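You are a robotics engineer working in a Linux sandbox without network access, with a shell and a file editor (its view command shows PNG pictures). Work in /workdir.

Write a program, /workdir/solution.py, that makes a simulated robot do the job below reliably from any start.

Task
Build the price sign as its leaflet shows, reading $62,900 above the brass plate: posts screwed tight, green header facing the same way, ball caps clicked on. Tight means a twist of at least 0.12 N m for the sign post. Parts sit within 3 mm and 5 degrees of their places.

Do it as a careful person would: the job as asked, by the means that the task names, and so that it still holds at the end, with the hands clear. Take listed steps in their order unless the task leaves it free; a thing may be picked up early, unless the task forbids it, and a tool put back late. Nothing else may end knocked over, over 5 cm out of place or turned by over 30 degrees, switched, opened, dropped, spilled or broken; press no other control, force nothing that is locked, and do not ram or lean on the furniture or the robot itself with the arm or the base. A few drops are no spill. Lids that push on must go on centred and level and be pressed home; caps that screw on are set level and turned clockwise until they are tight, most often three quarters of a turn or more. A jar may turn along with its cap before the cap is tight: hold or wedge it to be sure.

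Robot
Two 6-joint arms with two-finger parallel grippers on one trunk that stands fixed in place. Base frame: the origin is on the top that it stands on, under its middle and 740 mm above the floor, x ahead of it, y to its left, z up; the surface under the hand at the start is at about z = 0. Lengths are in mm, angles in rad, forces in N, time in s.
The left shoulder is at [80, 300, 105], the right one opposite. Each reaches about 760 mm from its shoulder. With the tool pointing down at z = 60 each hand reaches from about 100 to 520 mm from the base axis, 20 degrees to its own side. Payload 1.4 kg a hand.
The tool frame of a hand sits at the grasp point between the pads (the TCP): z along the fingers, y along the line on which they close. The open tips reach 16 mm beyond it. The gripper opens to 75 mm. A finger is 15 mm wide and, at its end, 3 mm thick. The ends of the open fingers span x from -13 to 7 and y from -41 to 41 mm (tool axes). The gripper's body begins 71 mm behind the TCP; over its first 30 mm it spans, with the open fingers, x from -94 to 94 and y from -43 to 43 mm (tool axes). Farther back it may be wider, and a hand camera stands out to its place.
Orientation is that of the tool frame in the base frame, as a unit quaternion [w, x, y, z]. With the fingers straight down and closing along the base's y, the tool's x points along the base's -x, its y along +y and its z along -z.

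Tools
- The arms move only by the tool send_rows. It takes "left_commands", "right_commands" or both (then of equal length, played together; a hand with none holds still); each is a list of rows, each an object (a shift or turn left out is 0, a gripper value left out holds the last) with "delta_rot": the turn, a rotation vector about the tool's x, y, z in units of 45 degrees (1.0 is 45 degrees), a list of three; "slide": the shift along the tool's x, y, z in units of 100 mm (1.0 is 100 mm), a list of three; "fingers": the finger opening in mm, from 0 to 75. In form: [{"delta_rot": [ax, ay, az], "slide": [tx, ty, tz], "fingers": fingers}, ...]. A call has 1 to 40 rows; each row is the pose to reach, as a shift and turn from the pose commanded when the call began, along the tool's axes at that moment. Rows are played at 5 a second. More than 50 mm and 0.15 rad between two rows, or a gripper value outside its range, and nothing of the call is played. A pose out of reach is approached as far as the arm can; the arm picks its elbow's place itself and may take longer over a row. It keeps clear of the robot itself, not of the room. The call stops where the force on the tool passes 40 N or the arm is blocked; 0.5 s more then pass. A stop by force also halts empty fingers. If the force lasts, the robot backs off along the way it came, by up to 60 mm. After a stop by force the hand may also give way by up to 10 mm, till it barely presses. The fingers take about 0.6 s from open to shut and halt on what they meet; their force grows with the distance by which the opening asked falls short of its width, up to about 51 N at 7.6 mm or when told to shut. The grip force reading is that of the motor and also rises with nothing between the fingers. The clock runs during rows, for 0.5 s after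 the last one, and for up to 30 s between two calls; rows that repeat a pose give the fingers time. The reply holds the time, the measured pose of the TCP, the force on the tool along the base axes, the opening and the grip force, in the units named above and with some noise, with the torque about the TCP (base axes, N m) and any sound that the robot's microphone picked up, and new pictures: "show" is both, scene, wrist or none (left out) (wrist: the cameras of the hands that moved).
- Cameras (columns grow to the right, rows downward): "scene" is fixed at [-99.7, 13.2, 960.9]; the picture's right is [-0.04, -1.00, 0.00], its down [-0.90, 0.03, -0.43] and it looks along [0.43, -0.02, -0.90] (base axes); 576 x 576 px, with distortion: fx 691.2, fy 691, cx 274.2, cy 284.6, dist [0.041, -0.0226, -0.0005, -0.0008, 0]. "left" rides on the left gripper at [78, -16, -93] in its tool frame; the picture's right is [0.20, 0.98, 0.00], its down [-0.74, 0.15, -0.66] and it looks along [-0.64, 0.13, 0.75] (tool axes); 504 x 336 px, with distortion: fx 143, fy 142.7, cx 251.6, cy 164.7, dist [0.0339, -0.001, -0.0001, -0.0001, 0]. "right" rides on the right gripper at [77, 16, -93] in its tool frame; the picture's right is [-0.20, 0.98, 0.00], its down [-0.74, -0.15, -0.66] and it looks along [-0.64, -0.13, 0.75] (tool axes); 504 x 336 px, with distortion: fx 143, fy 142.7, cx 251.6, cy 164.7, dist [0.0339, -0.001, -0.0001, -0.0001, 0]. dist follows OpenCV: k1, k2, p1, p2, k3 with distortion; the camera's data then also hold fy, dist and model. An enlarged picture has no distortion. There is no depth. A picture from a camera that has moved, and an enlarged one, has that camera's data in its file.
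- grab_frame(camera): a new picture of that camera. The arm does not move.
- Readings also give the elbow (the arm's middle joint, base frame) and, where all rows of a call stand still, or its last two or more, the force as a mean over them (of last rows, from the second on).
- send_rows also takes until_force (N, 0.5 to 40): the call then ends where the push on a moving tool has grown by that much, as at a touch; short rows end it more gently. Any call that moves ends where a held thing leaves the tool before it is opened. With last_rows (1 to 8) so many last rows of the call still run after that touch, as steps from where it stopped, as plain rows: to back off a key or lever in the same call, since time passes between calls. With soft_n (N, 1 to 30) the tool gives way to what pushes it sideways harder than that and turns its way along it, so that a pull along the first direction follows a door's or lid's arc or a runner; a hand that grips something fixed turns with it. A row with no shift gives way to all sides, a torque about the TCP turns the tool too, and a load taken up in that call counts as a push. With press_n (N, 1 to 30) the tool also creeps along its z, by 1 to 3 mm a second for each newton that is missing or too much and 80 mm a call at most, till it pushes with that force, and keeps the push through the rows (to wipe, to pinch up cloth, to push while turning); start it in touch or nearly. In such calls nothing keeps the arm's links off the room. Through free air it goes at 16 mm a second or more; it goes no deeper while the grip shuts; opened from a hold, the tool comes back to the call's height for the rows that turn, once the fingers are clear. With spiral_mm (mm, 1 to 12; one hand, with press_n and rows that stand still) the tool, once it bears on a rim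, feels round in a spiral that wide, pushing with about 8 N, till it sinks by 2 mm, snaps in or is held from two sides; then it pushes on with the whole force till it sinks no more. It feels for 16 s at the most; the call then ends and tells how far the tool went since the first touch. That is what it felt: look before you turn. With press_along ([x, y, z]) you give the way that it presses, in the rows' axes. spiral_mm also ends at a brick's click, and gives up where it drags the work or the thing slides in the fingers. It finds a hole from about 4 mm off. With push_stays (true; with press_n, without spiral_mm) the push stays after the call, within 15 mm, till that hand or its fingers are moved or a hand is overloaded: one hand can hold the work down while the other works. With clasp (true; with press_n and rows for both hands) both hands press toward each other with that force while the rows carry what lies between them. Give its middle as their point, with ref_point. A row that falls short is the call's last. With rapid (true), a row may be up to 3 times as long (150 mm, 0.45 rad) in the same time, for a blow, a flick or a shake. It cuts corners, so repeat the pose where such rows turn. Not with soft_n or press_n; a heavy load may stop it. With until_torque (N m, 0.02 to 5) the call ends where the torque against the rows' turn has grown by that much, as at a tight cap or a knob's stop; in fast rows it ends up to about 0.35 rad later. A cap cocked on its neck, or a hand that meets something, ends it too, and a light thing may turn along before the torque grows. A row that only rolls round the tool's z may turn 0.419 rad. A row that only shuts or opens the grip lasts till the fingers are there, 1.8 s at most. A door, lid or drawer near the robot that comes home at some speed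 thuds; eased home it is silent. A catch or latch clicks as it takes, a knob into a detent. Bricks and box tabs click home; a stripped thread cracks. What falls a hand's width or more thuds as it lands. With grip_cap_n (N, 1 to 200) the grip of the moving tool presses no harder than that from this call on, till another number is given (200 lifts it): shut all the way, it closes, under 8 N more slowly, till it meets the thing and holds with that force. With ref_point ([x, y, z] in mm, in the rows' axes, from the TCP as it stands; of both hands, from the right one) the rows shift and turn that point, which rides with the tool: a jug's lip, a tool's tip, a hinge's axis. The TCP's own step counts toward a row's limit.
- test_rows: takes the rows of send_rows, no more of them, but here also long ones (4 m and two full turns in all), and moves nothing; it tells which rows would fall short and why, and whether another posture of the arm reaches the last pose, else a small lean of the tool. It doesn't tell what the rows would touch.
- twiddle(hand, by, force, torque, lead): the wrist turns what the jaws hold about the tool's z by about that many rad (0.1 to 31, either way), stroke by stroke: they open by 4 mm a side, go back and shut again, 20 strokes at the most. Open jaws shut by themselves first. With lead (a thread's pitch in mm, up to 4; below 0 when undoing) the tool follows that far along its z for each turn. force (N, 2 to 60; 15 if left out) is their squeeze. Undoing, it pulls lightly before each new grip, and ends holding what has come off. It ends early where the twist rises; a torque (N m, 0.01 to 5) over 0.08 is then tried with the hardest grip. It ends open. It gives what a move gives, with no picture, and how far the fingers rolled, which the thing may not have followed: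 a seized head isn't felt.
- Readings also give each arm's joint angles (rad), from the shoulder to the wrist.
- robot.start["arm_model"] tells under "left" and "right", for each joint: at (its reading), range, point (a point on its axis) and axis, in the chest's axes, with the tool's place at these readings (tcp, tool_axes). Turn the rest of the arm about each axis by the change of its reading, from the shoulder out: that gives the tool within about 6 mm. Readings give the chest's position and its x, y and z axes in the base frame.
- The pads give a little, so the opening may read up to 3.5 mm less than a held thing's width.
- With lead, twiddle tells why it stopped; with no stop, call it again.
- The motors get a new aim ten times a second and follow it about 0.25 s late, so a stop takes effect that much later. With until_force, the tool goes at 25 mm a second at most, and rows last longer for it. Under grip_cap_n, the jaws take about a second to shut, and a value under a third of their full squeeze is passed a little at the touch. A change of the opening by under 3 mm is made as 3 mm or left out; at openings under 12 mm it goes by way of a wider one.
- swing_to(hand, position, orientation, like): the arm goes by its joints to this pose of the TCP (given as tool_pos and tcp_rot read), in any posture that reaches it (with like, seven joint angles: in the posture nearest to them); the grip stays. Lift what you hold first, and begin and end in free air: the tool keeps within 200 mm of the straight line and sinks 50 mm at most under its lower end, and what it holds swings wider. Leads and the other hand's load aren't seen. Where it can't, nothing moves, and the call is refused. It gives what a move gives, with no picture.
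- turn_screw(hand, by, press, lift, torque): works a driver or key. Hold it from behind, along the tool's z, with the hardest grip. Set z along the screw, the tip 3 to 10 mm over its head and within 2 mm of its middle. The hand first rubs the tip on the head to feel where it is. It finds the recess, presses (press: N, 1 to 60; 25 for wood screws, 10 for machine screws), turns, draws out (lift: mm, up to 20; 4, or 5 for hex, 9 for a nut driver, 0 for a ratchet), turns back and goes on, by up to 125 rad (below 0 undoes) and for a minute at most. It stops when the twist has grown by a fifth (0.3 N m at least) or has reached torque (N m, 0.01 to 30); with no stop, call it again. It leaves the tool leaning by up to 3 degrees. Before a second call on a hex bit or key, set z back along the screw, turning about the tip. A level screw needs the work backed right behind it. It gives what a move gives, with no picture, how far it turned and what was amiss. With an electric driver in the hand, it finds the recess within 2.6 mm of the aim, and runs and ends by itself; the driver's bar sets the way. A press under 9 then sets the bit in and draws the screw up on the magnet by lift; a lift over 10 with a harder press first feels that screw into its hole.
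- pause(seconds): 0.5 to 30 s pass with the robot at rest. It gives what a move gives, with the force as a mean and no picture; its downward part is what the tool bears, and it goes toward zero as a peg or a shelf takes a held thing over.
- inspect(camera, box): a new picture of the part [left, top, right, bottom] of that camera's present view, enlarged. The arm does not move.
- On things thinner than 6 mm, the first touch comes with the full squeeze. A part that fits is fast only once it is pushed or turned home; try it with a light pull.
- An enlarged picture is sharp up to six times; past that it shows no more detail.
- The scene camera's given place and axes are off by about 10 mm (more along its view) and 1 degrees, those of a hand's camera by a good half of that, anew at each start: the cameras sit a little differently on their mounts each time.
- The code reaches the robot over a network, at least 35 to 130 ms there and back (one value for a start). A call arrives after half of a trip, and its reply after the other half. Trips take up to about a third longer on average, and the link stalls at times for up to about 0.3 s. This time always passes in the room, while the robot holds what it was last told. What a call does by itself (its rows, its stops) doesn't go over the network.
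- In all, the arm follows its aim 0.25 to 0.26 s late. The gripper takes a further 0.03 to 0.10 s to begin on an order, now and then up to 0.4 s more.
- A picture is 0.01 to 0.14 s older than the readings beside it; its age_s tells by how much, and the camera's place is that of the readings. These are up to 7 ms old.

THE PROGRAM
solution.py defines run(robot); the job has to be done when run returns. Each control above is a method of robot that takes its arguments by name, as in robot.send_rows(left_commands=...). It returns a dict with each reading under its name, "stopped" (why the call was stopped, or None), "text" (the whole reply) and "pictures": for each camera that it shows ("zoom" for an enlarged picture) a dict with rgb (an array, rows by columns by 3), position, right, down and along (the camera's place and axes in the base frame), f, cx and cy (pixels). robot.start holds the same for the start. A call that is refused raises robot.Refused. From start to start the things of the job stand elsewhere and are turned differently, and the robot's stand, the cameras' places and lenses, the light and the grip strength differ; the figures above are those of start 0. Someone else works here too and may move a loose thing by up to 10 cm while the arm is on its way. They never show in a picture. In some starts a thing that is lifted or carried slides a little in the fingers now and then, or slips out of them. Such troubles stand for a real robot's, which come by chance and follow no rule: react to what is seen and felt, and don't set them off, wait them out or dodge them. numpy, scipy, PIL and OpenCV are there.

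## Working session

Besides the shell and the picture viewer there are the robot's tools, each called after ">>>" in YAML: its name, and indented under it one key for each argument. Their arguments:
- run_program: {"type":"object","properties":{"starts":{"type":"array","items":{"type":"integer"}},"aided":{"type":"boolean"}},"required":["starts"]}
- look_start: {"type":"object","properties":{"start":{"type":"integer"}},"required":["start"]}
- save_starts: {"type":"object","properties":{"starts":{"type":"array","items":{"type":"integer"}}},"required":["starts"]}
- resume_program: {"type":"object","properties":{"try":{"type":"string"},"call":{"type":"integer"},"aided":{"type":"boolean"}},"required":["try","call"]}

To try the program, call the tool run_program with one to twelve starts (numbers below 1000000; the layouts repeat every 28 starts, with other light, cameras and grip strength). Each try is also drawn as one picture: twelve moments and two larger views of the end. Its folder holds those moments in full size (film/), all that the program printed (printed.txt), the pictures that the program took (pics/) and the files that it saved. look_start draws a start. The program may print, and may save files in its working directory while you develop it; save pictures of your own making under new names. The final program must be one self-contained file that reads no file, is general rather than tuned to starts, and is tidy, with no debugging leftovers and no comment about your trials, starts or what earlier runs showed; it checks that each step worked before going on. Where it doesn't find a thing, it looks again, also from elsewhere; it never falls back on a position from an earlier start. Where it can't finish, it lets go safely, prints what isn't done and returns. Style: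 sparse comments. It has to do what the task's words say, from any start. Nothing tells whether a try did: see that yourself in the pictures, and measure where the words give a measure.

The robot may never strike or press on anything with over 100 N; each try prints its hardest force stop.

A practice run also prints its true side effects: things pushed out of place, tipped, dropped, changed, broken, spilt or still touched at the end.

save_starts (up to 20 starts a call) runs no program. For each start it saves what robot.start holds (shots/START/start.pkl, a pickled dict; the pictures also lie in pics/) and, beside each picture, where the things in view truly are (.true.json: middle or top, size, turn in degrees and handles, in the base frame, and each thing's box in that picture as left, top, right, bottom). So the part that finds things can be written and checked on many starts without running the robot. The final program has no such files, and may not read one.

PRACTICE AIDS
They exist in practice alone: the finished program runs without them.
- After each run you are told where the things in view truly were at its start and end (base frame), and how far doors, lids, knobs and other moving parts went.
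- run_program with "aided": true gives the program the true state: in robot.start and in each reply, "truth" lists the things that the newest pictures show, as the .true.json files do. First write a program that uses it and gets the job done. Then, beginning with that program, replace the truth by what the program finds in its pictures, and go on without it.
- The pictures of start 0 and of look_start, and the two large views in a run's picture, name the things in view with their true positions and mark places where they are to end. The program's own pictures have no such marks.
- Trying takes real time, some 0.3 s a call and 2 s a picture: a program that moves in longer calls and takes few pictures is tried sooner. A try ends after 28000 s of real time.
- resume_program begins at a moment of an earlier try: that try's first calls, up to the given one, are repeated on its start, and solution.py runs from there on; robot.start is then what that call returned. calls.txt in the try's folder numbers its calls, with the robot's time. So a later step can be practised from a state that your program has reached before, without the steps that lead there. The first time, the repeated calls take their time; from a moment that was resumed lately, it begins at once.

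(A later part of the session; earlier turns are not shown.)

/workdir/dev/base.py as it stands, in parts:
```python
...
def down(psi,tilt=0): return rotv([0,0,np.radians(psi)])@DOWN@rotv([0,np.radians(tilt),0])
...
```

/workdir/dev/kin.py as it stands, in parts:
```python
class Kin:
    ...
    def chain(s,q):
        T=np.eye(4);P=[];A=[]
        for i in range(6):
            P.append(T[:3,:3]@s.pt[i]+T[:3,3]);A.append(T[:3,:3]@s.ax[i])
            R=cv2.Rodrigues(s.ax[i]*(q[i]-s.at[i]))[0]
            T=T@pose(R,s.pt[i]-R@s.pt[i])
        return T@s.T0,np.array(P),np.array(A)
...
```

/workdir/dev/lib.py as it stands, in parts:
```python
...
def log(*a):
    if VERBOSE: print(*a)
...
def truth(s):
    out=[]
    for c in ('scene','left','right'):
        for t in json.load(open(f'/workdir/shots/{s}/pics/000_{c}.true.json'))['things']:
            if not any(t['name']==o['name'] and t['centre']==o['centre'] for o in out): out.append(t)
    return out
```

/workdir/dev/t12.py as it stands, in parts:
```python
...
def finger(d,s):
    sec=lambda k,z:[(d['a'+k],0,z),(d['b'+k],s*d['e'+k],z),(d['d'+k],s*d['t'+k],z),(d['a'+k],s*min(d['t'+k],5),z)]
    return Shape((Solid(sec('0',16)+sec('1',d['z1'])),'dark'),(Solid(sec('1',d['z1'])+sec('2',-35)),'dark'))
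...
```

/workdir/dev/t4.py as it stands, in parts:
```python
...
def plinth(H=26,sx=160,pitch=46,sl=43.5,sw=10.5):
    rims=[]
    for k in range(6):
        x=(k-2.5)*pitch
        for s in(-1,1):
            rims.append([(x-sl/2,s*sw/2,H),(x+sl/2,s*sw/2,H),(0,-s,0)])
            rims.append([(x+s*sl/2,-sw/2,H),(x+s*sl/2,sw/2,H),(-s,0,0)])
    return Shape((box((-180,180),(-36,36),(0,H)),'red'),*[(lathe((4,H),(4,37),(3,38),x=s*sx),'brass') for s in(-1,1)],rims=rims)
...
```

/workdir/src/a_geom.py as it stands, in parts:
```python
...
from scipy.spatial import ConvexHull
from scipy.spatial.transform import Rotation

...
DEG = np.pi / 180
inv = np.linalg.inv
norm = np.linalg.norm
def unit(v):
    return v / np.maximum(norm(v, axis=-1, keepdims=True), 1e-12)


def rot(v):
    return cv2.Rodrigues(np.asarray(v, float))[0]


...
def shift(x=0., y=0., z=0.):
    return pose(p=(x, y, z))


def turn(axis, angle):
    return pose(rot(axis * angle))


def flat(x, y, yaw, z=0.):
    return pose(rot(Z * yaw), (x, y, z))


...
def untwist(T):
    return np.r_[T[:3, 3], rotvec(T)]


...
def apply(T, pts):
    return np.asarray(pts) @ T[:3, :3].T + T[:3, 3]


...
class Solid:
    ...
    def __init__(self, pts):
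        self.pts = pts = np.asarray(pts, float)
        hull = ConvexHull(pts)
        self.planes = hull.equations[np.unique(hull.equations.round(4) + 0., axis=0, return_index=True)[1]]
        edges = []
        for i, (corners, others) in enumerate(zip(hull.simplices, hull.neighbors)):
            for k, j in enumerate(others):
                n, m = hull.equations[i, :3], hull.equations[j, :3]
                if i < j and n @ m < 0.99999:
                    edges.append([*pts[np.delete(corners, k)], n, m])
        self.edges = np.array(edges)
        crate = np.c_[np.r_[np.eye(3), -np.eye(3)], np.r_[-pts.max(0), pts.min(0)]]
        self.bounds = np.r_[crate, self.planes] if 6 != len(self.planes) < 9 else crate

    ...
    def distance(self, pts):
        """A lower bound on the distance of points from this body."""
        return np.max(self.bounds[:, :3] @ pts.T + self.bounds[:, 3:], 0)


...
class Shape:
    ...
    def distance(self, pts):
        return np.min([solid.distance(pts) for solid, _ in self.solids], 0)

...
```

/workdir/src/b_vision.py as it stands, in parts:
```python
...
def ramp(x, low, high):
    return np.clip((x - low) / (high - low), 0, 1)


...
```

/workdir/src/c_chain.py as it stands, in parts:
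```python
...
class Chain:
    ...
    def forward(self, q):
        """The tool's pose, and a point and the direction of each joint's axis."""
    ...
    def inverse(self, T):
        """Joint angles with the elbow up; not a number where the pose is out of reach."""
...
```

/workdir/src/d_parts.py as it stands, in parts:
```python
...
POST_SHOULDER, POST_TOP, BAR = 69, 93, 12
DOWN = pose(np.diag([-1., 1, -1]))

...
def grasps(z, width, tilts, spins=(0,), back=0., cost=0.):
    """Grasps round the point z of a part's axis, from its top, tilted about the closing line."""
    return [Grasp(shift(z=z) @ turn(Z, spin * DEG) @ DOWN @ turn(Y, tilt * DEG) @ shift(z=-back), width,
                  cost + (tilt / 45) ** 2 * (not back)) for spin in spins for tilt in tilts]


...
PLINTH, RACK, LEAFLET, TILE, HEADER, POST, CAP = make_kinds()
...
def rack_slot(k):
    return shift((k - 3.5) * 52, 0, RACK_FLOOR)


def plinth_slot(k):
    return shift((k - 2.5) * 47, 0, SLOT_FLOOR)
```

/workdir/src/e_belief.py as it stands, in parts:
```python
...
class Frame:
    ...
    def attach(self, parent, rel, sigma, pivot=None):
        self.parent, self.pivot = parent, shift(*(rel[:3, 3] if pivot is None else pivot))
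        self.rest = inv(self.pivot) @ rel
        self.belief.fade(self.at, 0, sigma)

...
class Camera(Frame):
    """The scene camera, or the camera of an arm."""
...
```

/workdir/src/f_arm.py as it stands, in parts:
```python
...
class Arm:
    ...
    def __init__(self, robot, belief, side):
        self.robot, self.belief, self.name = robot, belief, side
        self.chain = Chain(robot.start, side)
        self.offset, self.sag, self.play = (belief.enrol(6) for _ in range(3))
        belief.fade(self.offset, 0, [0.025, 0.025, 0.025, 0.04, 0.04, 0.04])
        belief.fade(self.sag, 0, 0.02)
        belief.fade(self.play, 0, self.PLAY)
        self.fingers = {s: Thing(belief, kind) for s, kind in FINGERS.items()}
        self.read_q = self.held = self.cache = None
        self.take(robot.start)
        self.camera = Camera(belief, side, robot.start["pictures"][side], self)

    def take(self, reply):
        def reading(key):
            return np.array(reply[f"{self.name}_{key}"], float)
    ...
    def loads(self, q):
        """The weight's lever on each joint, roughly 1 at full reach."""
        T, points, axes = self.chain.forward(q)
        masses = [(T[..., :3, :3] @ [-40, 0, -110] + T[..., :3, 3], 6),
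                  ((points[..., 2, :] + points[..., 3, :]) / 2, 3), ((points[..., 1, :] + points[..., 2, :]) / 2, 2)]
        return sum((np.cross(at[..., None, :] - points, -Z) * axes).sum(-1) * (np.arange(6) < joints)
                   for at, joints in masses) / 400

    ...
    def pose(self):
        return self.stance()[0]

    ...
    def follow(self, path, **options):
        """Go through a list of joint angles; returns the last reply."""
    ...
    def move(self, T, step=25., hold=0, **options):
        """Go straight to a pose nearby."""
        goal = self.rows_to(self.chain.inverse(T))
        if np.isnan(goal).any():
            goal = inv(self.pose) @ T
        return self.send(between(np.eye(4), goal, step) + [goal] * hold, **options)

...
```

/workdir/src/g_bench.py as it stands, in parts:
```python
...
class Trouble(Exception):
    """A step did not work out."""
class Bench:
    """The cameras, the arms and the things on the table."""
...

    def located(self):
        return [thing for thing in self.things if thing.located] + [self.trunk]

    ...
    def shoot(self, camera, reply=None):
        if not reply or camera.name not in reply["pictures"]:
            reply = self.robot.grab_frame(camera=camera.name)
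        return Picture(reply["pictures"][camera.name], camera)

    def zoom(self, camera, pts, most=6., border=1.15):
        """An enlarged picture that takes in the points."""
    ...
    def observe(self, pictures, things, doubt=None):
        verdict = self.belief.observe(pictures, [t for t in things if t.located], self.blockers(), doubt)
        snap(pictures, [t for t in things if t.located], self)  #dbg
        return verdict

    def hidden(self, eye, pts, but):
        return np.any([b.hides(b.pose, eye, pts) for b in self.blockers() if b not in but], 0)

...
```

View /workdir/v/a.png

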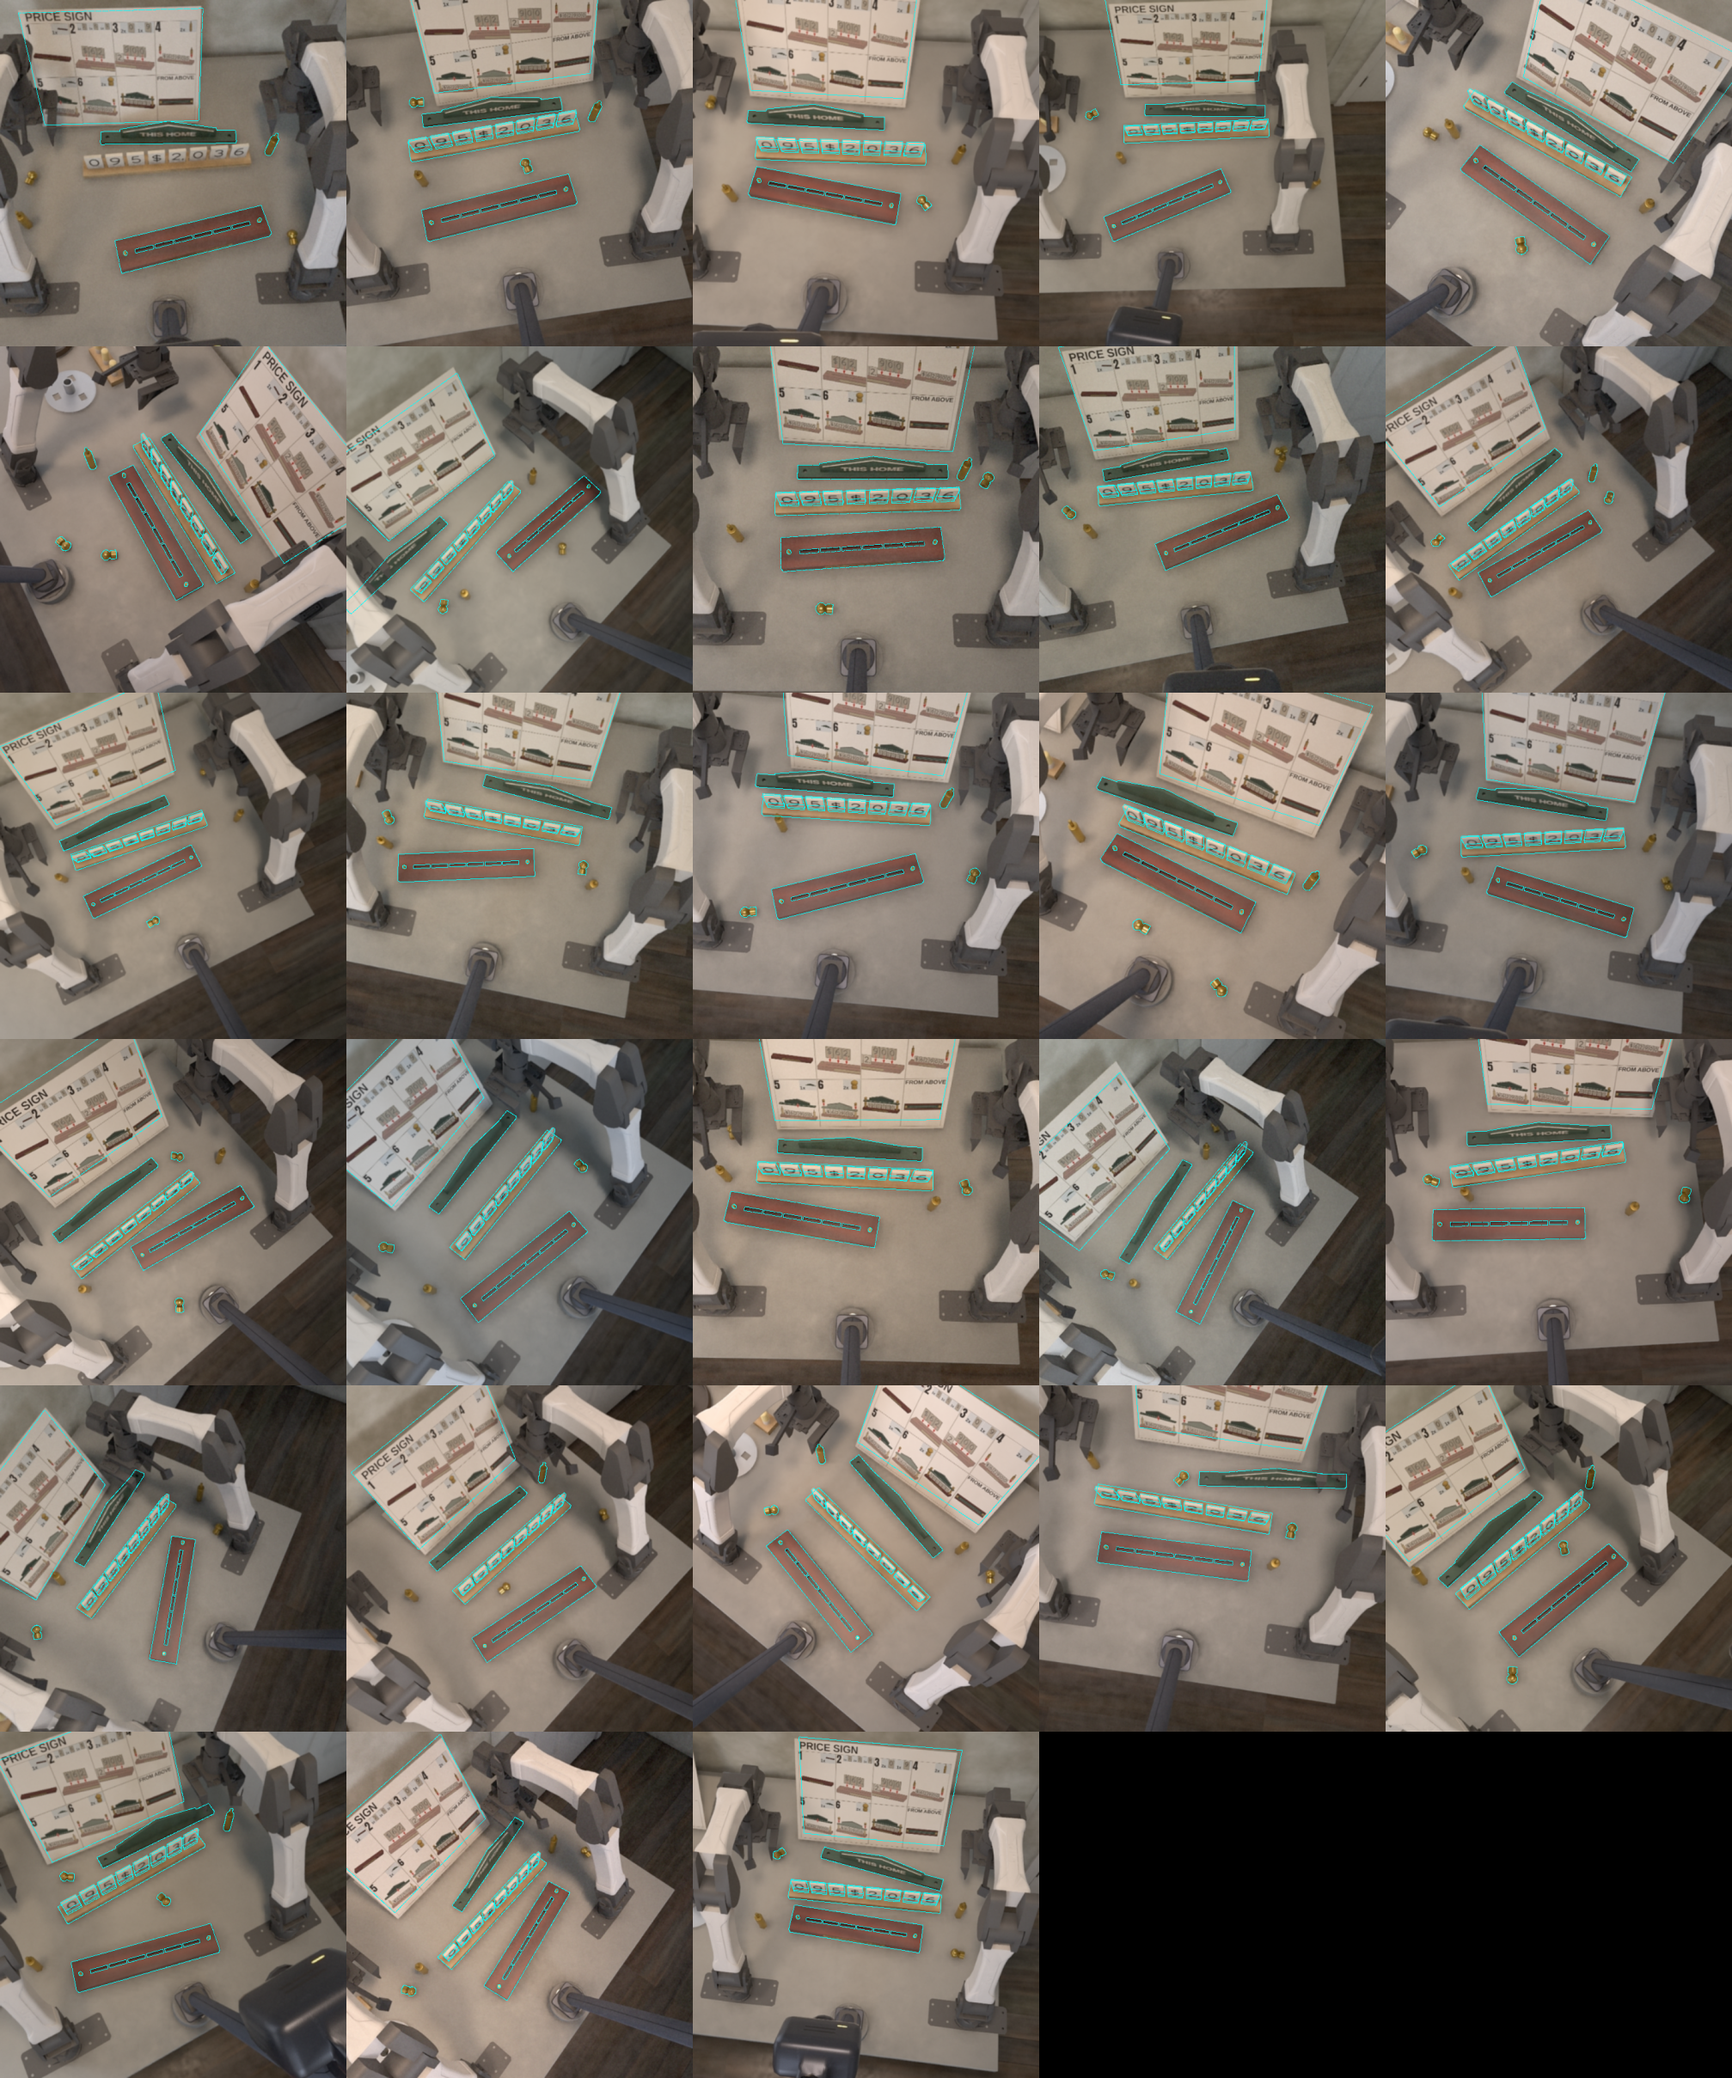

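```bash
cd /workdir; df -h . | tail -1; ls runs/006_start7 runs/006_start7/pics | head -24; head -5 runs/006_start7/calls.txt | cut -c1-300; cat > src/h_plan.py <<'E'


# ---------------------------------------------------------------- planning

Site = namedtuple("Site", "anchor rel entry")
Hold = namedtuple("Hold", "cost spin hover")


class Planner:
    """Chooses hands, grasps, viewpoints and routes that keep clear of everything."""

    def __init__(self, bench):
        self.bench, self.dice = bench, np.random.default_rng(0)

    def gaps(self, pts, ignore=()):
        """How far points are from the located things and from the sides of the job's area."""
        things = [thing for thing in self.bench.located() if thing not in ignore]
        across = [thing.pose[1, 3] for thing in self.bench.located()]
        side = np.minimum(max(405, max(across) + 60) - pts[:, 1], pts[:, 1] - min(-405, min(across) - 60))
        gaps = np.maximum(side, pts[:, 2] - 130)
        for thing in things:
            gaps = np.minimum(gaps, thing.shape.distance(apply(inv(thing.pose), pts)))
        return gaps

    def room(self, arm, q, gap, ignore=(), other_q=None):
        """The least clearance of an arm and of what it holds, for each row of joint angles."""
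        centres, radii = arm.balls(q, gap)
        if arm.held and arm.held not in ignore:
            T = arm.chain.forward(q)[0] @ arm.held.rel
            centres = np.concatenate([centres, arm.held.shape.skin @ T[:, :3, :3].transpose(0, 2, 1) + T[:, None, :3, 3]], 1)
            radii = np.r_[radii, np.zeros(len(arm.held.shape.skin))]
        pts = centres.reshape(-1, 3)
        gaps = np.minimum(self.gaps(pts, [arm.held, *ignore]), pts[:, 2])
        other = self.bench.other(arm)
        balls, sizes = other.balls(other.q if other_q is None else other_q, other.gap)
        base = np.array([other.chain.points[0], other.chain.points[0] * (1, 1, 0)])
        balls, sizes = np.r_[balls[sizes > 8], base], np.r_[sizes[sizes > 8], 55, 55]
        gaps = np.minimum(gaps, (cdist(pts, balls) - sizes).min(1) - 10)
        return (gaps.reshape(len(q), -1) - radii).min(1)

    def hover(self, thing, T, entry):
        """The height over a pose from which a thing can be carried off."""
        for height in entry + np.arange(16, 100, 12):
            if self.gaps(apply(shift(z=height) @ T, thing.shape.skin), [thing]).min() >= 12:
                break
        return height

    def holds(self, thing, T, entry):
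        """For each arm and grasp, the cheapest way to hold a thing at T and to lift it from there."""
        kind, found = thing.kind, {}
        spins = np.array([turn(Z, a) for a in np.arange(0, 360 if kind.round else 1, 15) * DEG])
        index, spin = (a.ravel() for a in np.mgrid[:len(kind.grasps), :len(spins)])
        tools = T @ spins[spin] @ np.array([grasp.pose for grasp in kind.grasps])[index]
        top = apply(T, thing.shape.pts)[:, 2].max()
        hover = np.maximum(self.hover(thing, T, entry), top + 24 - tools[:, 2, 3])
        sound = (np.abs(tools[:, 2, 1]) < 0.15) & (tools[:, 2, 2] < 0.1)
        for arm, k in itertools.product(self.bench.arms, np.unique(index[sound])):
            rows = np.flatnonzero(sound & (index == k))
            line = tools[rows, None] + np.linspace(0, hover[rows], 4).T[..., None, None] * (shift(z=1) - np.eye(4))
            q = arm.chain.inverse(line)
            margin = arm.margin(q).min(1)
            rows, q, margin = (a[margin > 0.04] for a in (rows, q, margin))
            if not len(rows):
                continue
            grasp = kind.grasps[k]
            room = self.room(arm, q.reshape(-1, 6), grasp.width + OPENING, [thing], self.bench.other(arm).rest).reshape(-1, 4)
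            reach = norm(tools[rows, :2, 3] - arm.chain.points[0, :2], axis=1)
            cost = (grasp.cost + 2 * ramp(-margin, -0.25, 0) ** 2 + ramp(-room[:, 1:].min(1), -20, 0)
                    + 4 * ramp(reach, 350, 750) ** 2 + 0.5 * (q[:, 0, 5] / 2) ** 2 + 0.5 * (q[:, 0, 4] - np.pi / 2) ** 2)
            cost[(room[:, 0] < 1) | (room[:, 1:].min(1) < 3) | (room[:, 3] < 8)] = np.inf
            best = cost.argmin()
            if np.isfinite(cost[best]):
                found[arm, k] = Hold(cost[best], spins[spin[rows[best]]], hover[rows[best]])
        return found

    def relays(self, thing):
        """Sites where a thing can be set down to be taken anew."""
        bench, kind = self.bench, thing.kind
        if kind is TILE:
            taken = [tile.rel[0, 3] for tile in bench.tiles if tile.parent is bench.rack and tile is not thing]
            return [Site(bench.rack, rack_slot(k), 11) for k in range(8)
                    if all(abs(rack_slot(k)[0, 3] - x) > 20 for x in taken)]
        headings = np.arange(-90, 270, 45) * DEG if kind.round else np.array([-90, 90, -70, 110, -110, 70]) * DEG
        rests = [(rest, yaw) for rest, yaws in kind.rests for yaw in (headings if len(yaws) > 1 else [0])]
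        sites = []
        for rest, yaw in rests[:1] if kind is POST else rests:
            spots = [flat(x, y, yaw) @ rest for x in range(120, 481, 30) for y in range(-330, 331, 30)]
            skins = np.array([apply(T, thing.shape.skin[::3]) for T in spots])
            free = self.gaps(skins.reshape(-1, 3), [thing]).reshape(len(spots), -1).min(1)
            for arm in bench.arms:
                reach = np.array([norm(T[:2, 3] - arm.chain.points[0, :2]) for T in spots])
                worth = np.minimum(free, 70 if kind.round else 25) - 0.15 * np.abs(reach - 330) - 999 * (free < 15)
                sites += [Site(bench.belief, spots[k], 0) for k in np.argsort(-worth)[:1 if kind.round else 4] if free[k] >= 15]
        return sites

    def onward(self, thing, site, starts):
        """The cheapest of the given holds to go on with, and the site and hold that it leads to next."""
        def at(site):
            return self.holds(thing, site.anchor.pose @ site.rel, site.entry)

        ends = at(site)
        plans = [(starts[key] + ends[key].cost, key, site, ends[key]) for key in starts if key in ends]
        if ends and min((plan[0] for plan in plans), default=np.inf) > 6:
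            for relay in self.relays(thing):
                there = at(relay)
                rest = min((there[key].cost + ends[key].cost for key in there if key in ends), default=np.inf)
                plans += [(starts[key] + there[key].cost + rest + 3, key, relay, there[key]) for key in starts if key in there]
        return min((plan for plan in plans if np.isfinite(plan[0])), key=lambda plan: plan[0], default=None)

    def raised(self, arm, q, height):
        """Joint angles that lift the hand; it leans outward where it has to."""
        T = arm.chain.forward(q)[0]
        across = unit(np.cross(T[:3, 3] - arm.chain.points[0], Z))
        tries = arm.chain.inverse(np.array([pose(rot(across * lean) @ T[:3, :3], T[:3, 3] + height * Z)
                                            for lean in np.arange(0, 70, 8) * DEG]))
        return next((q for q, margin in zip(tries, arm.margin(tries)) if margin > 0.04), q)

    def route(self, arm, goal, gap, margin=22):
        """Joint angles that lead clear to the goal."""
        start = arm.q
        ends = self.room(arm, np.array([start, goal]), gap)

        def rate(path):
            q = np.vstack([np.linspace(a, b, int(np.abs(b - a).max() / 0.04) + 2) for a, b in zip(path, path[1:])])
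            T = arm.chain.forward(q)[0]
            steps = norm(np.diff(T[:, :3, 3], axis=0), axis=1) + 40 * norm(np.diff(q, axis=0), axis=1)
            way = np.r_[0, np.cumsum(steps)]
            need = np.minimum(margin, np.minimum(ends[0] + 0.12 * way, ends[1] + 0.12 * way[::-1]) - 2.5)
            room = self.room(arm, q, gap)
            risk = 3 * ramp(-room, -50, 0) + 2 * ramp(-T[:, 2, 3], -170, -90)
            return max(0, (need - room).max()), steps @ (1 + risk[1:])

        lifts = [[self.raised(arm, q, max(least, level - arm.chain.forward(q)[0][2, 3])) for q in (start, goal)]
                 for least, level in ((0, 130), (25, 170), (50, 210), (90, 260))]
        paths = [[start, goal]] + [[start, *pair, goal] for pair in lifts]
        rated = [(rate(path), path) for path in paths]
        for _ in range(80):
            if min(score for score, _ in rated)[0] == 0:
                break
            a, b = lifts[self.dice.integers(4)]
            via = self.raised(arm, (a + b) / 2 + self.dice.normal(0, 0.35, 6), self.dice.uniform(0, 120))
            if arm.margin(via) > 0.04:
                rated.append((rate([start, a, via, b, goal]), [start, a, via, b, goal]))
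        (lack, _), path = min(rated, key=lambda entry: entry[0])
        log("  route", len(path), "lack", round(lack, 1), "ends", ends.round(1))  #dbg
        if lack > max(8, min(margin, *ends) - 4):
            raise Trouble("there is no clear way for the arm")
        return path

    def vantage(self, arm, pts, facing=Z, near=130, margin=40, but=()):
        """Joint angles from which the hand's camera sees points well, from the side that they face."""
        middle, count = pts.mean(0), 4000
        away = unit(self.dice.normal(size=(count, 3)) + Z + facing)
        eye = middle + away * self.dice.uniform(near, near + 200, (count, 1))
        right = unit(np.cross(away, self.dice.normal(size=(count, 3))))
        cameras = np.tile(np.eye(4), (count, 1, 1))
        cameras[:, :3] = np.stack([right, np.cross(-away, right), -away, eye], -1)
        cameras = cameras @ turn(X, -22 * DEG)
        seen = (pts - eye[:, None]) @ cameras[:, :3, :3]
        x, y = (seen[..., :2] / np.maximum(seen[..., 2:], 1)).transpose(2, 0, 1)
        q = arm.chain.inverse(cameras @ inv(arm.camera.rel))
        good = ((np.abs(x) < 1.3) & (y > -0.95) & (y < -0.08)).all(1) & (away @ facing > 0.3) & (arm.margin(q) > 0.1)
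        cost = norm(eye - middle, axis=1) / np.maximum(away @ facing, 0.01) ** 0.7 + 25 * norm(q - arm.q, axis=1)
        best = np.flatnonzero(good)[np.argsort(cost[good])][:150]
        for k in best[self.room(arm, q[best], arm.gap) > margin] if len(best) else ():
            if not self.bench.hidden(eye[k], pts, [arm, *arm.fingers.values(), *but]).any():
                return q[k]
        return None
E
cat > src/i_job.py <<'E'


# ---------------------------------------------------------------- handling

class Lost(Trouble):
    """A thing is not where it was believed to be."""


class Hands:
    """Looking, picking up and setting down."""

    def __init__(self, robot):
        self.bench = Bench(robot)
        self.planner = Planner(self.bench)

    def travel(self, arm, goal, fingers=None, margin=22, **options):
        other = self.bench.other(arm)
        path = self.planner.route(arm, goal, max(arm.gap, fingers or 0), margin)
        reply = arm.follow(path, fingers=fingers, **options)
        if reply["stopped"]:
            raise Lost(f"the {arm.name} arm was stopped: {reply['stopped']}")
        return reply

    def park(self, arm):
        if np.abs(arm.q - arm.rest).max() > 0.15:
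            self.travel(arm, arm.rest)

    def wake(self):
        """Find each hand camera's place from its view of the fingers, and clear the scene camera's view."""
        bench = self.bench
        for arm in bench.arms:
            self.look_at_fingers(arm)
            arm.follow([arm.q, self.planner.raised(arm, arm.q, 45), self.planner.raised(arm, arm.q, 130), arm.rest])

    def look_at_fingers(self, arm):
        fingers = arm.fingers.values()
        pts = np.vstack([apply(finger.pose, finger.shape.pts) for finger in fingers])
        self.bench.observe([self.bench.zoom(arm.camera, pts, border=1.4)], fingers)

    def look(self, arm, thing, pts=None, reply=None):
        """Check a thing and the big parts round it with the hand's camera: in a zoom on pts, or in the whole view."""
        bench = self.bench
        pic = bench.shoot(arm.camera, reply) if pts is None else bench.zoom(arm.camera, pts, most=3)
        wanted = [t for t in (thing, arm.held) if t]
        verdict = bench.observe([pic], dict.fromkeys(wanted + [bench.plinth, bench.rack]))
        return pic, verdict

    def settle(self, arm, goal, within=0.4, tries=4):
        """Bring the tool to the pose that goal() gives, against the joints' friction."""
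        for _ in range(tries):
            error = untwist(inv(arm.pose) @ goal())
            log("  settle", error[:3].round(2), (error[3:] / DEG).round(2))  #dbg
            if norm(error[:3] + np.cross(error[3:], 30 * Z)) < within and norm(error[3:]) < within * DEG:
                return
            if arm.move(goal(), step=12, hold=1, until_force=None)["stopped"]:
                raise Lost("the hand met something")
E
python3 - <<'E'
s=open('/workdir/src/g_bench.py').read()
s=s.replace('''    def located(self):''','''    def other(self, arm):
        return self.arms[arm is self.arms[0]]

    def located(self):''')
open('/workdir/src/g_bench.py','w').write(s)
s=open('/workdir/src/a_geom.py').read()
s=s.replace("from scipy.spatial.transform","from scipy.spatial.distance import cdist\nfrom scipy.spatial.transform")
open('/workdir/src/a_geom.py','w').write(s)
s=open('/workdir/src/d_parts.py').read()
s=s.replace("DOWN = pose","OPENING = 22\nDOWN = pose")
open('/workdir/src/d_parts.py','w').write(s)
s=open('/workdir/src/f_arm.py').read()
s=s.replace('''        self.camera = Camera(belief, side, robot.start["pictures"][side], self)
''','''        self.camera = Camera(belief, side, robot.start["pictures"][side], self)
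        outward = flat(*self.chain.points[0, :2], np.sign(self.chain.points[0, 1]) * 70 * DEG)
        self.rest = self.chain.inverse(outward @ shift(210, 0, 270) @ DOWN @ turn(Y, -50 * DEG))
''')
open('/workdir/src/f_arm.py','w').write(s)
E
cat > dev/t16.py <<'E'
exec(open('dev/lib.py').read())
class Fake:
    def __init__(s,st): s.start=st
def world(s):
    st=pickle.load(open(f'shots/{s}/start.pkl','rb'));b=Bench(Fake(st));tr=truth(s);B=b.belief
    g=lambda n:[x for x in tr if n in x['name']]
    fl=lambda x:flat(*x['centre'][:2],x['yaw']*DEG)
    b.plinth.attach(B,fl(g('plinth')[0]),0);b.header.attach(B,fl(g('header')[0]),0)
    d,t=g('dollar')[0],g('two')[0]
    b.rack.attach(B,flat(*(np.array(d['centre'])+t['centre'])[:2]/2,d['yaw']*DEG),0)
    b.leaflet.attach(B,flat(530,0,-90*DEG),0)
    for p,x in zip(b.posts,g('sign post')): p.attach(B,fl(x),0)
    for p,x in zip(b.caps,g('ball cap')):
        r=CAP.rests[0][0];c=apply(r,CAP.shape.centre);p.attach(B,flat(*x['centre'][:2],np.random.uniform(0,7))@shift(-c[0],-c[1])@r,0)
    for a in b.arms:
        a.read_q=a.rest.copy();a.load=a.loads(a.rest)
    return b
if __name__=='__main__':
  for s in list(map(int,sys.argv[1:])) or range(28):
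    b=world(s);P=Planner(b);t0=time.time();out=[]
    if s==0: print([a.rest for a in b.arms],b.arms[0].chain.forward(b.arms[0].rest)[1])
    steps=[(b.tiles[k],Site(b.plinth,plinth_slot(j),12.5)) for j,k in ((1,7),(0,3),(2,4),(3,1),(4,0),(5,5))]
    steps+=[(p,Site(b.plinth,shift(x,0,26),12)) for p,x in zip(b.posts,(-162,162)) if p.located]+[(b.header,Site(b.plinth,shift(0,0,95),24))]
    steps+=[(p,Site(b.plinth,shift(x,0,107),12)) for p,x in zip(b.caps,(-162,162)) if p.located]
    for t,site in steps:
        txt=t.name[0]
        for it in range(3):
            H=P.holds(t,t.pose,11 if t.kind is TILE else 0);plan=P.onward(t,site,{k:h.cost for k,h in H.items()})
            if not plan: txt+='FAIL(%d,%d)'%(len(H),len(P.holds(t,site.anchor.pose@site.rel,site.entry)));t.attach(site.anchor,site.rel,0);break
            c,(arm,k),stop,h=plan;txt+='%s%d'%(arm.name[0].upper(),k)+('=%.1f'%c if it==0 else '')
            t.attach(stop.anchor,stop.rel@h.spin,0)
            if stop is site: break
            txt+='>'
        out.append(txt)
    print(s,'%.0fs'%(time.time()-t0),*out)
E
python3 dev/t16.py 2>&1 | tail -40
```

```text
/dev/vda        252G  1.8G   80G   3% /
runs/006_start7:
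calls.txt
data.pkl
film
film.png
pics
printed.txt
solution.py

runs/006_start7/pics:
000_left.json
000_left.png
000_right.json
000_right.png
000_scene.json
000_scene.png
001_zoom.json
001_zoom.png
002_zoom.json
002_zoom.png
003_zoom.json
003_zoom.png
004_zoom.json
004_zoom.png
1 0.1 s inspect
2 0.2 s inspect
3 0.3 s inspect
4 0.4 s inspect
5 0.6 s inspect
[array([-1.22, -0.69,  1.87,  1.09,  1.57, -0.  ]), array([-1.22, -0.69,  1.87,  1.09,  1.57, -0.  ])] [[ 60.   299.9   64.2 ]
 [ 66.83 318.7  105.1 ]
 [  9.26 160.17 308.21]
 [ 78.53 350.79 458.13]
 [106.55 427.91 440.84]
 [107.07 429.54 387.91]]
0 2s tR6=1.2 tR8=1.5 tL3=1.5 tL1=0.9 tL3=1.5 tR6=1.8 pL0=0.5 pR0=1.1 hFAIL(0,5) cFAIL(0,9) cFAIL(0,4)
1 2s tR0=1.4 tR8=7.8>R0 tFAIL(3,4) tL5=3.2 tL5=1.8 tL3=6.7>L5 pL1=2.8 pR1=2.8 hFAIL(0,5) cFAIL(0,9) cFAIL(0,4)
2 2s tR6=1.0 tL1=1.4 tR6=0.9 tL1=0.6 tL1=0.7 tR6=0.7 pL0=0.6 pR0=0.5 hFAIL(0,4) cFAIL(0,8) cR5=2.4
3 2s tR6=2.0 tL3=1.8 tR6=1.1 tL1=1.2 tL1=0.4 tR6=1.3 pL0=0.9 pR0=0.6 hFAIL(0,5) cL3=3.3 cR3=1.4
4 2s tR6=1.2 tL1=1.6 tL3=1.5 tL1=1.3 tL3=1.6 tR6=1.7 pL0=0.6 pR0=0.7 hFAIL(0,5) cL2=1.3 cFAIL(0,8)
5 2s tR6=0.9 tL1=1.4 tR6=1.5 tL1=1.1 tL3=1.6 tR6=0.9 pL0=0.6 pR0=0.8 hFAIL(0,4) cFAIL(0,8) cR5=2.5
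6 1s tR6=1.1 tL1=1.0 tL3=1.8 tL1=5.9>R8 tL1=7.1>R8 tFAIL(5,0) pL0=1.4 pR0=1.0 hL5=3.3 cL5=0.6 cR4=5.6>R3
7 0s tR6=1.0 tL1=1.1 tR6=0.8 tL1=0.6 tL1=0.8 tR6=0.8 pL0=0.5 pR0=1.0 hR10=1.1 cL2=1.3 cR5=2.2
8 3s tR2=0.8 tR8=7.6>R0 tR6=6.4>R0 tFAIL(5,7) tL6=1.1 tL3=6.0>L6 pL1=4.1 pR0=1.7 hFAIL(0,6) cL5=6.7>L3 cR4=6.1>R3
9 2s tR0=1.1 tFAIL(3,5) tFAIL(4,4) tFAIL(6,4) tL6=1.2 tL3=5.8>L2 pL1=3.0 pR1=3.0 hR8=7.0>R3 cFAIL(0,9) cR3=1.8
10 2s tR6=0.9 tL3=1.9 tR6=1.3 tL1=1.2 tL1=0.6 tR6=0.7 pL0=0.7 pR0=0.5 hFAIL(0,5) cL4=1.9 cR2=1.3
11 3s tR0=1.7 tFAIL(4,5) tFAIL(4,5) tL5=2.7 tL6=1.1 tL3=6.2>L6 pL1=2.8 pR1=3.9 hFAIL(0,5) cL6=4.7>R5 cR6=6.5>R3
12 2s tR0=1.8 tR8=8.3>R0 tFAIL(2,5) tFAIL(5,4) tL6=1.4 tL3=6.6>L6 pL1=2.9 pR1=2.6 hFAIL(0,6) cL1=1.6 cFAIL(1,9)
13 2s tR6=0.8 tL1=0.9 tL1=0.8 tL1=0.6 tL1=0.5 tR6=0.6 pL0=0.7 pR0=0.5 hL7=4.5>L3 cL6=5.2>L2 cR6=4.0
14 2s tR6=1.4 tL1=0.7 tL1=1.2 tL1=0.8 tL3=1.5 tR6=1.4 pL0=0.5 pR0=1.3 hFAIL(0,5) cFAIL(0,9) cR3=7.8>R1
15 2s tR6=0.6 tL1=0.7 tR6=0.7 tL3=1.5 tL3=1.7 tR6=1.0 pL0=0.6 pR0=1.3 hL8=5.4>L3 cFAIL(0,8) cR6=7.5>R1
16 2s tR6=1.9 tR8=1.5 tR6=0.6 tL1=0.6 tL1=0.6 tR6=0.7 pL0=0.8 pR0=1.0 hFAIL(0,6) cFAIL(0,6) cR6=5.4>R1
17 2s tR8=2.1 tL1=2.5 tL3=1.6 tL1=0.9 tL1=0.6 tR6=0.8 pL0=0.7 pR0=0.9 hFAIL(5,5) cFAIL(0,7) cR5=1.1
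18 2s tFAIL(6,5) tR8=1.8 tR6=0.8 tR6=0.7 tR6=0.6 tR6=1.6 pL0=0.5 pR0=1.1 hR1=5.1>R10 cL1=1.1 cR2=5.4>R1
19 2s tR0=1.7 tFAIL(3,4) tFAIL(3,5) tL5=3.2 tL2=1.5 tL3=7.0>L2 pL1=3.2 pR1=3.9 hFAIL(0,6) cFAIL(1,8) cR5=6.8>R3
20 1s tR6=1.1 tR8=1.3 tR6=0.6 tL3=1.4 tR6=1.4 tR6=1.4 pL1=3.2 pR0=0.8 hR6=3.7 cFAIL(0,9) cR5=3.6
21 2s tR5=1.2 tR6=1.0 tR6=0.6 tL1=0.6 tR6=0.8 tR6=0.7 pL0=1.1 pR0=1.5 hFAIL(0,6) cFAIL(0,8) cR2=5.1>R1
22 2s tR6=1.1 tL1=1.1 tL1=0.7 tL1=0.8 tL3=1.7 tR6=0.8 pL0=1.5 pR0=1.8 hR5=8.7>L1 cFAIL(0,3) cR5=5.2>R1
23 2s tR0=1.4 tR8=7.6>R0 tFAIL(4,4) tL5=2.7 tL6=1.0 tL3=5.8>L6 pL1=2.6 pR1=3.4 hR4=6.4>R3 cFAIL(0,9) cR3=2.9
24 1s tR0=0.9 tR6=7.2>R1 tR0=2.8 tR6=7.0>R1 tR6=6.4>R1 tR6=6.2>R1 pL1=3.9 pR1=2.4 hL12=2.3 cL1=2.5 cFAIL(2,9)
25 2s tR0=1.2 tR6=8.5>R0 tFAIL(5,5) tFAIL(4,5) tL5=2.8 tR8=7.8>L2 pL1=3.3 pR1=3.3 hR13=6.6>R3 cL1=2.2 cL6=5.5>L1
26 1s tR5=0.9 tR6=0.5 tR6=0.6 tL1=0.9 tR6=1.2 tR6=1.4 pL0=0.6 pR0=0.9 hR8=2.0 cL5=1.9 cR2=4.8>R1
27 0s tR6=0.9 tL1=1.2 tR6=1.1 tL1=0.7 tL1=0.9 tR6=0.8 pL0=0.6 pR0=0.5 hR12=2.4 cL5=2.0 cR5=2.4
```

```bash
cd /workdir; python3 - <<'E'
s=open('/workdir/src/a_geom.py').read()
s=s.replace("np.r_[crate, self.planes] if 6 != len(self.planes) < 9 else crate","np.unique(np.r_[crate, self.planes[:9 * (len(self.planes) < 9)]].round(4) + 0., axis=0)")
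open('/workdir/src/a_geom.py','w').write(s)
E
cat > dev/t17.py <<'E'
__name__='x';exec(open('dev/t16.py').read())
def why(b,P,t,T,entry):
    kind=t.kind;spins=[turn(Z,a) for a in np.arange(0,360 if kind.round else 1,15)*DEG]
    top=apply(T,t.shape.pts)[:,2].max();print(t.name,T[:3,3],'hover',P.hover(t,T,entry))
    for arm in b.arms:
      for k,g in enumerate(kind.grasps):
        for sp in spins:
            tool=T@sp@g.pose
            if abs(tool[2,1])>.15 or tool[2,2]>.1: continue
            h=max(P.hover(t,T,entry),top+24-tool[2,3]);q=arm.chain.inverse(np.array([tool,shift(z=h)@tool]))
            m=np.minimum(q-arm.chain.limits[0],arm.chain.limits[1]-q)
            if np.isnan(m).any() or m.min()<-.3: continue
            c,r=arm.balls(q,g.width+OPENING);o=[]
            for i in(0,1):
                ds={x.name:(x.shape.distance(apply(inv(x.pose),c[i]))-r) for x in b.located() if x is not t};ds['table']=c[i][:,2]-r
                n=min(ds,key=lambda n:ds[n].min());o.append('%s %.1f ball %d'%(n,ds[n].min(),ds[n].argmin()))
            print('  ',arm.name,k,'h %d'%h,'J%d %.2f'%(m.min(0).argmin()+1,m.min()),o,P.room(arm,q,g.width+OPENING,[t],b.other(arm).rest))
b=world(0);P=Planner(b);why(b,P,b.header,b.header.pose,0);why(b,P,b.caps[0],b.caps[0].pose,0);why(b,P,b.caps[1],b.caps[1].pose,0)
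E
python3 dev/t17.py 2>&1 | tail -60
```

```text
header [462. -20.   0.] hover 16
   left 5 h 46 J4 0.40 ['rack 31.2 ball 3', 'table 57.1 ball 50'] [31.17 41.36]
   left 9 h 46 J6 -0.03 ['rack 31.7 ball 21', 'table 57.1 ball 50'] [31.74 46.36]
   left 11 h 46 J6 0.01 ['rack 31.6 ball 21', 'table 57.1 ball 50'] [31.6  45.16]
   left 13 h 46 J6 0.01 ['rack 31.0 ball 23', 'table 57.1 ball 50'] [31.04 41.81]
   right 0 h 46 J6 -0.08 ['rack 32.0 ball 3', 'cap 33.2 ball 50'] [32.   33.25]
   right 2 h 46 J6 -0.02 ['rack 30.7 ball 2', 'cap 32.3 ball 50'] [30.69 32.25]
   right 4 h 46 J6 0.01 ['rack 30.8 ball 2', 'cap 31.3 ball 50'] [28.9  31.34]
   right 6 h 46 J6 0.02 ['tile 20.9 ball 46', 'cap 30.6 ball 50'] [20.9  30.57]
   right 10 h 46 J4 0.22 ['tile 25.3 ball 49', 'cap 33.7 ball 50'] [25.31 33.73]
   right 12 h 46 J4 0.49 ['tile 24.7 ball 49', 'cap 32.7 ball 50'] [24.71 32.72]
cap [342.72 323.62  10.36] hover 16
   left 1 h 30 J4 -0.19 ['table 2.5 ball 0', 'table 33.4 ball 0'] [-58.4 -39.7]
   left 3 h 30 J4 0.00 ['table 2.5 ball 0', 'table 32.8 ball 0'] [-42.98 -23.43]
   left 5 h 29 J4 0.47 ['table 3.5 ball 20', 'table 33.2 ball 20'] [-1.6 -1.6]
cap [ 189.45 -306.14   10.36] hover 16
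   left 0 h 36 J5 0.30 ['table -80.0 ball 49', 'trunk -67.5 ball 56'] [-79.96 -67.52]
   right 0 h 36 J3 0.32 ['table -103.6 ball 61', 'table -67.5 ball 61'] [-103.6  -67.5]
   right 1 h 30 J4 0.11 ['table 2.5 ball 19', 'plinth 15.8 ball 4'] [ 2.46 15.81]
   right 2 h 30 J3 0.23 ['table 2.5 ball 1', 'plinth 18.2 ball 25'] [2.46 6.89]
   right 3 h 30 J4 0.08 ['table 2.5 ball 19', 'plinth 15.8 ball 4'] [2.45 5.96]
   right 4 h 30 J3 0.28 ['table 2.5 ball 1', 'plinth 18.9 ball 25'] [ 2.46 18.92]
   right 6 h 29 J4 0.41 ['table 3.5 ball 19', 'plinth 19.4 ball 22'] [ 3.5  19.36]
```

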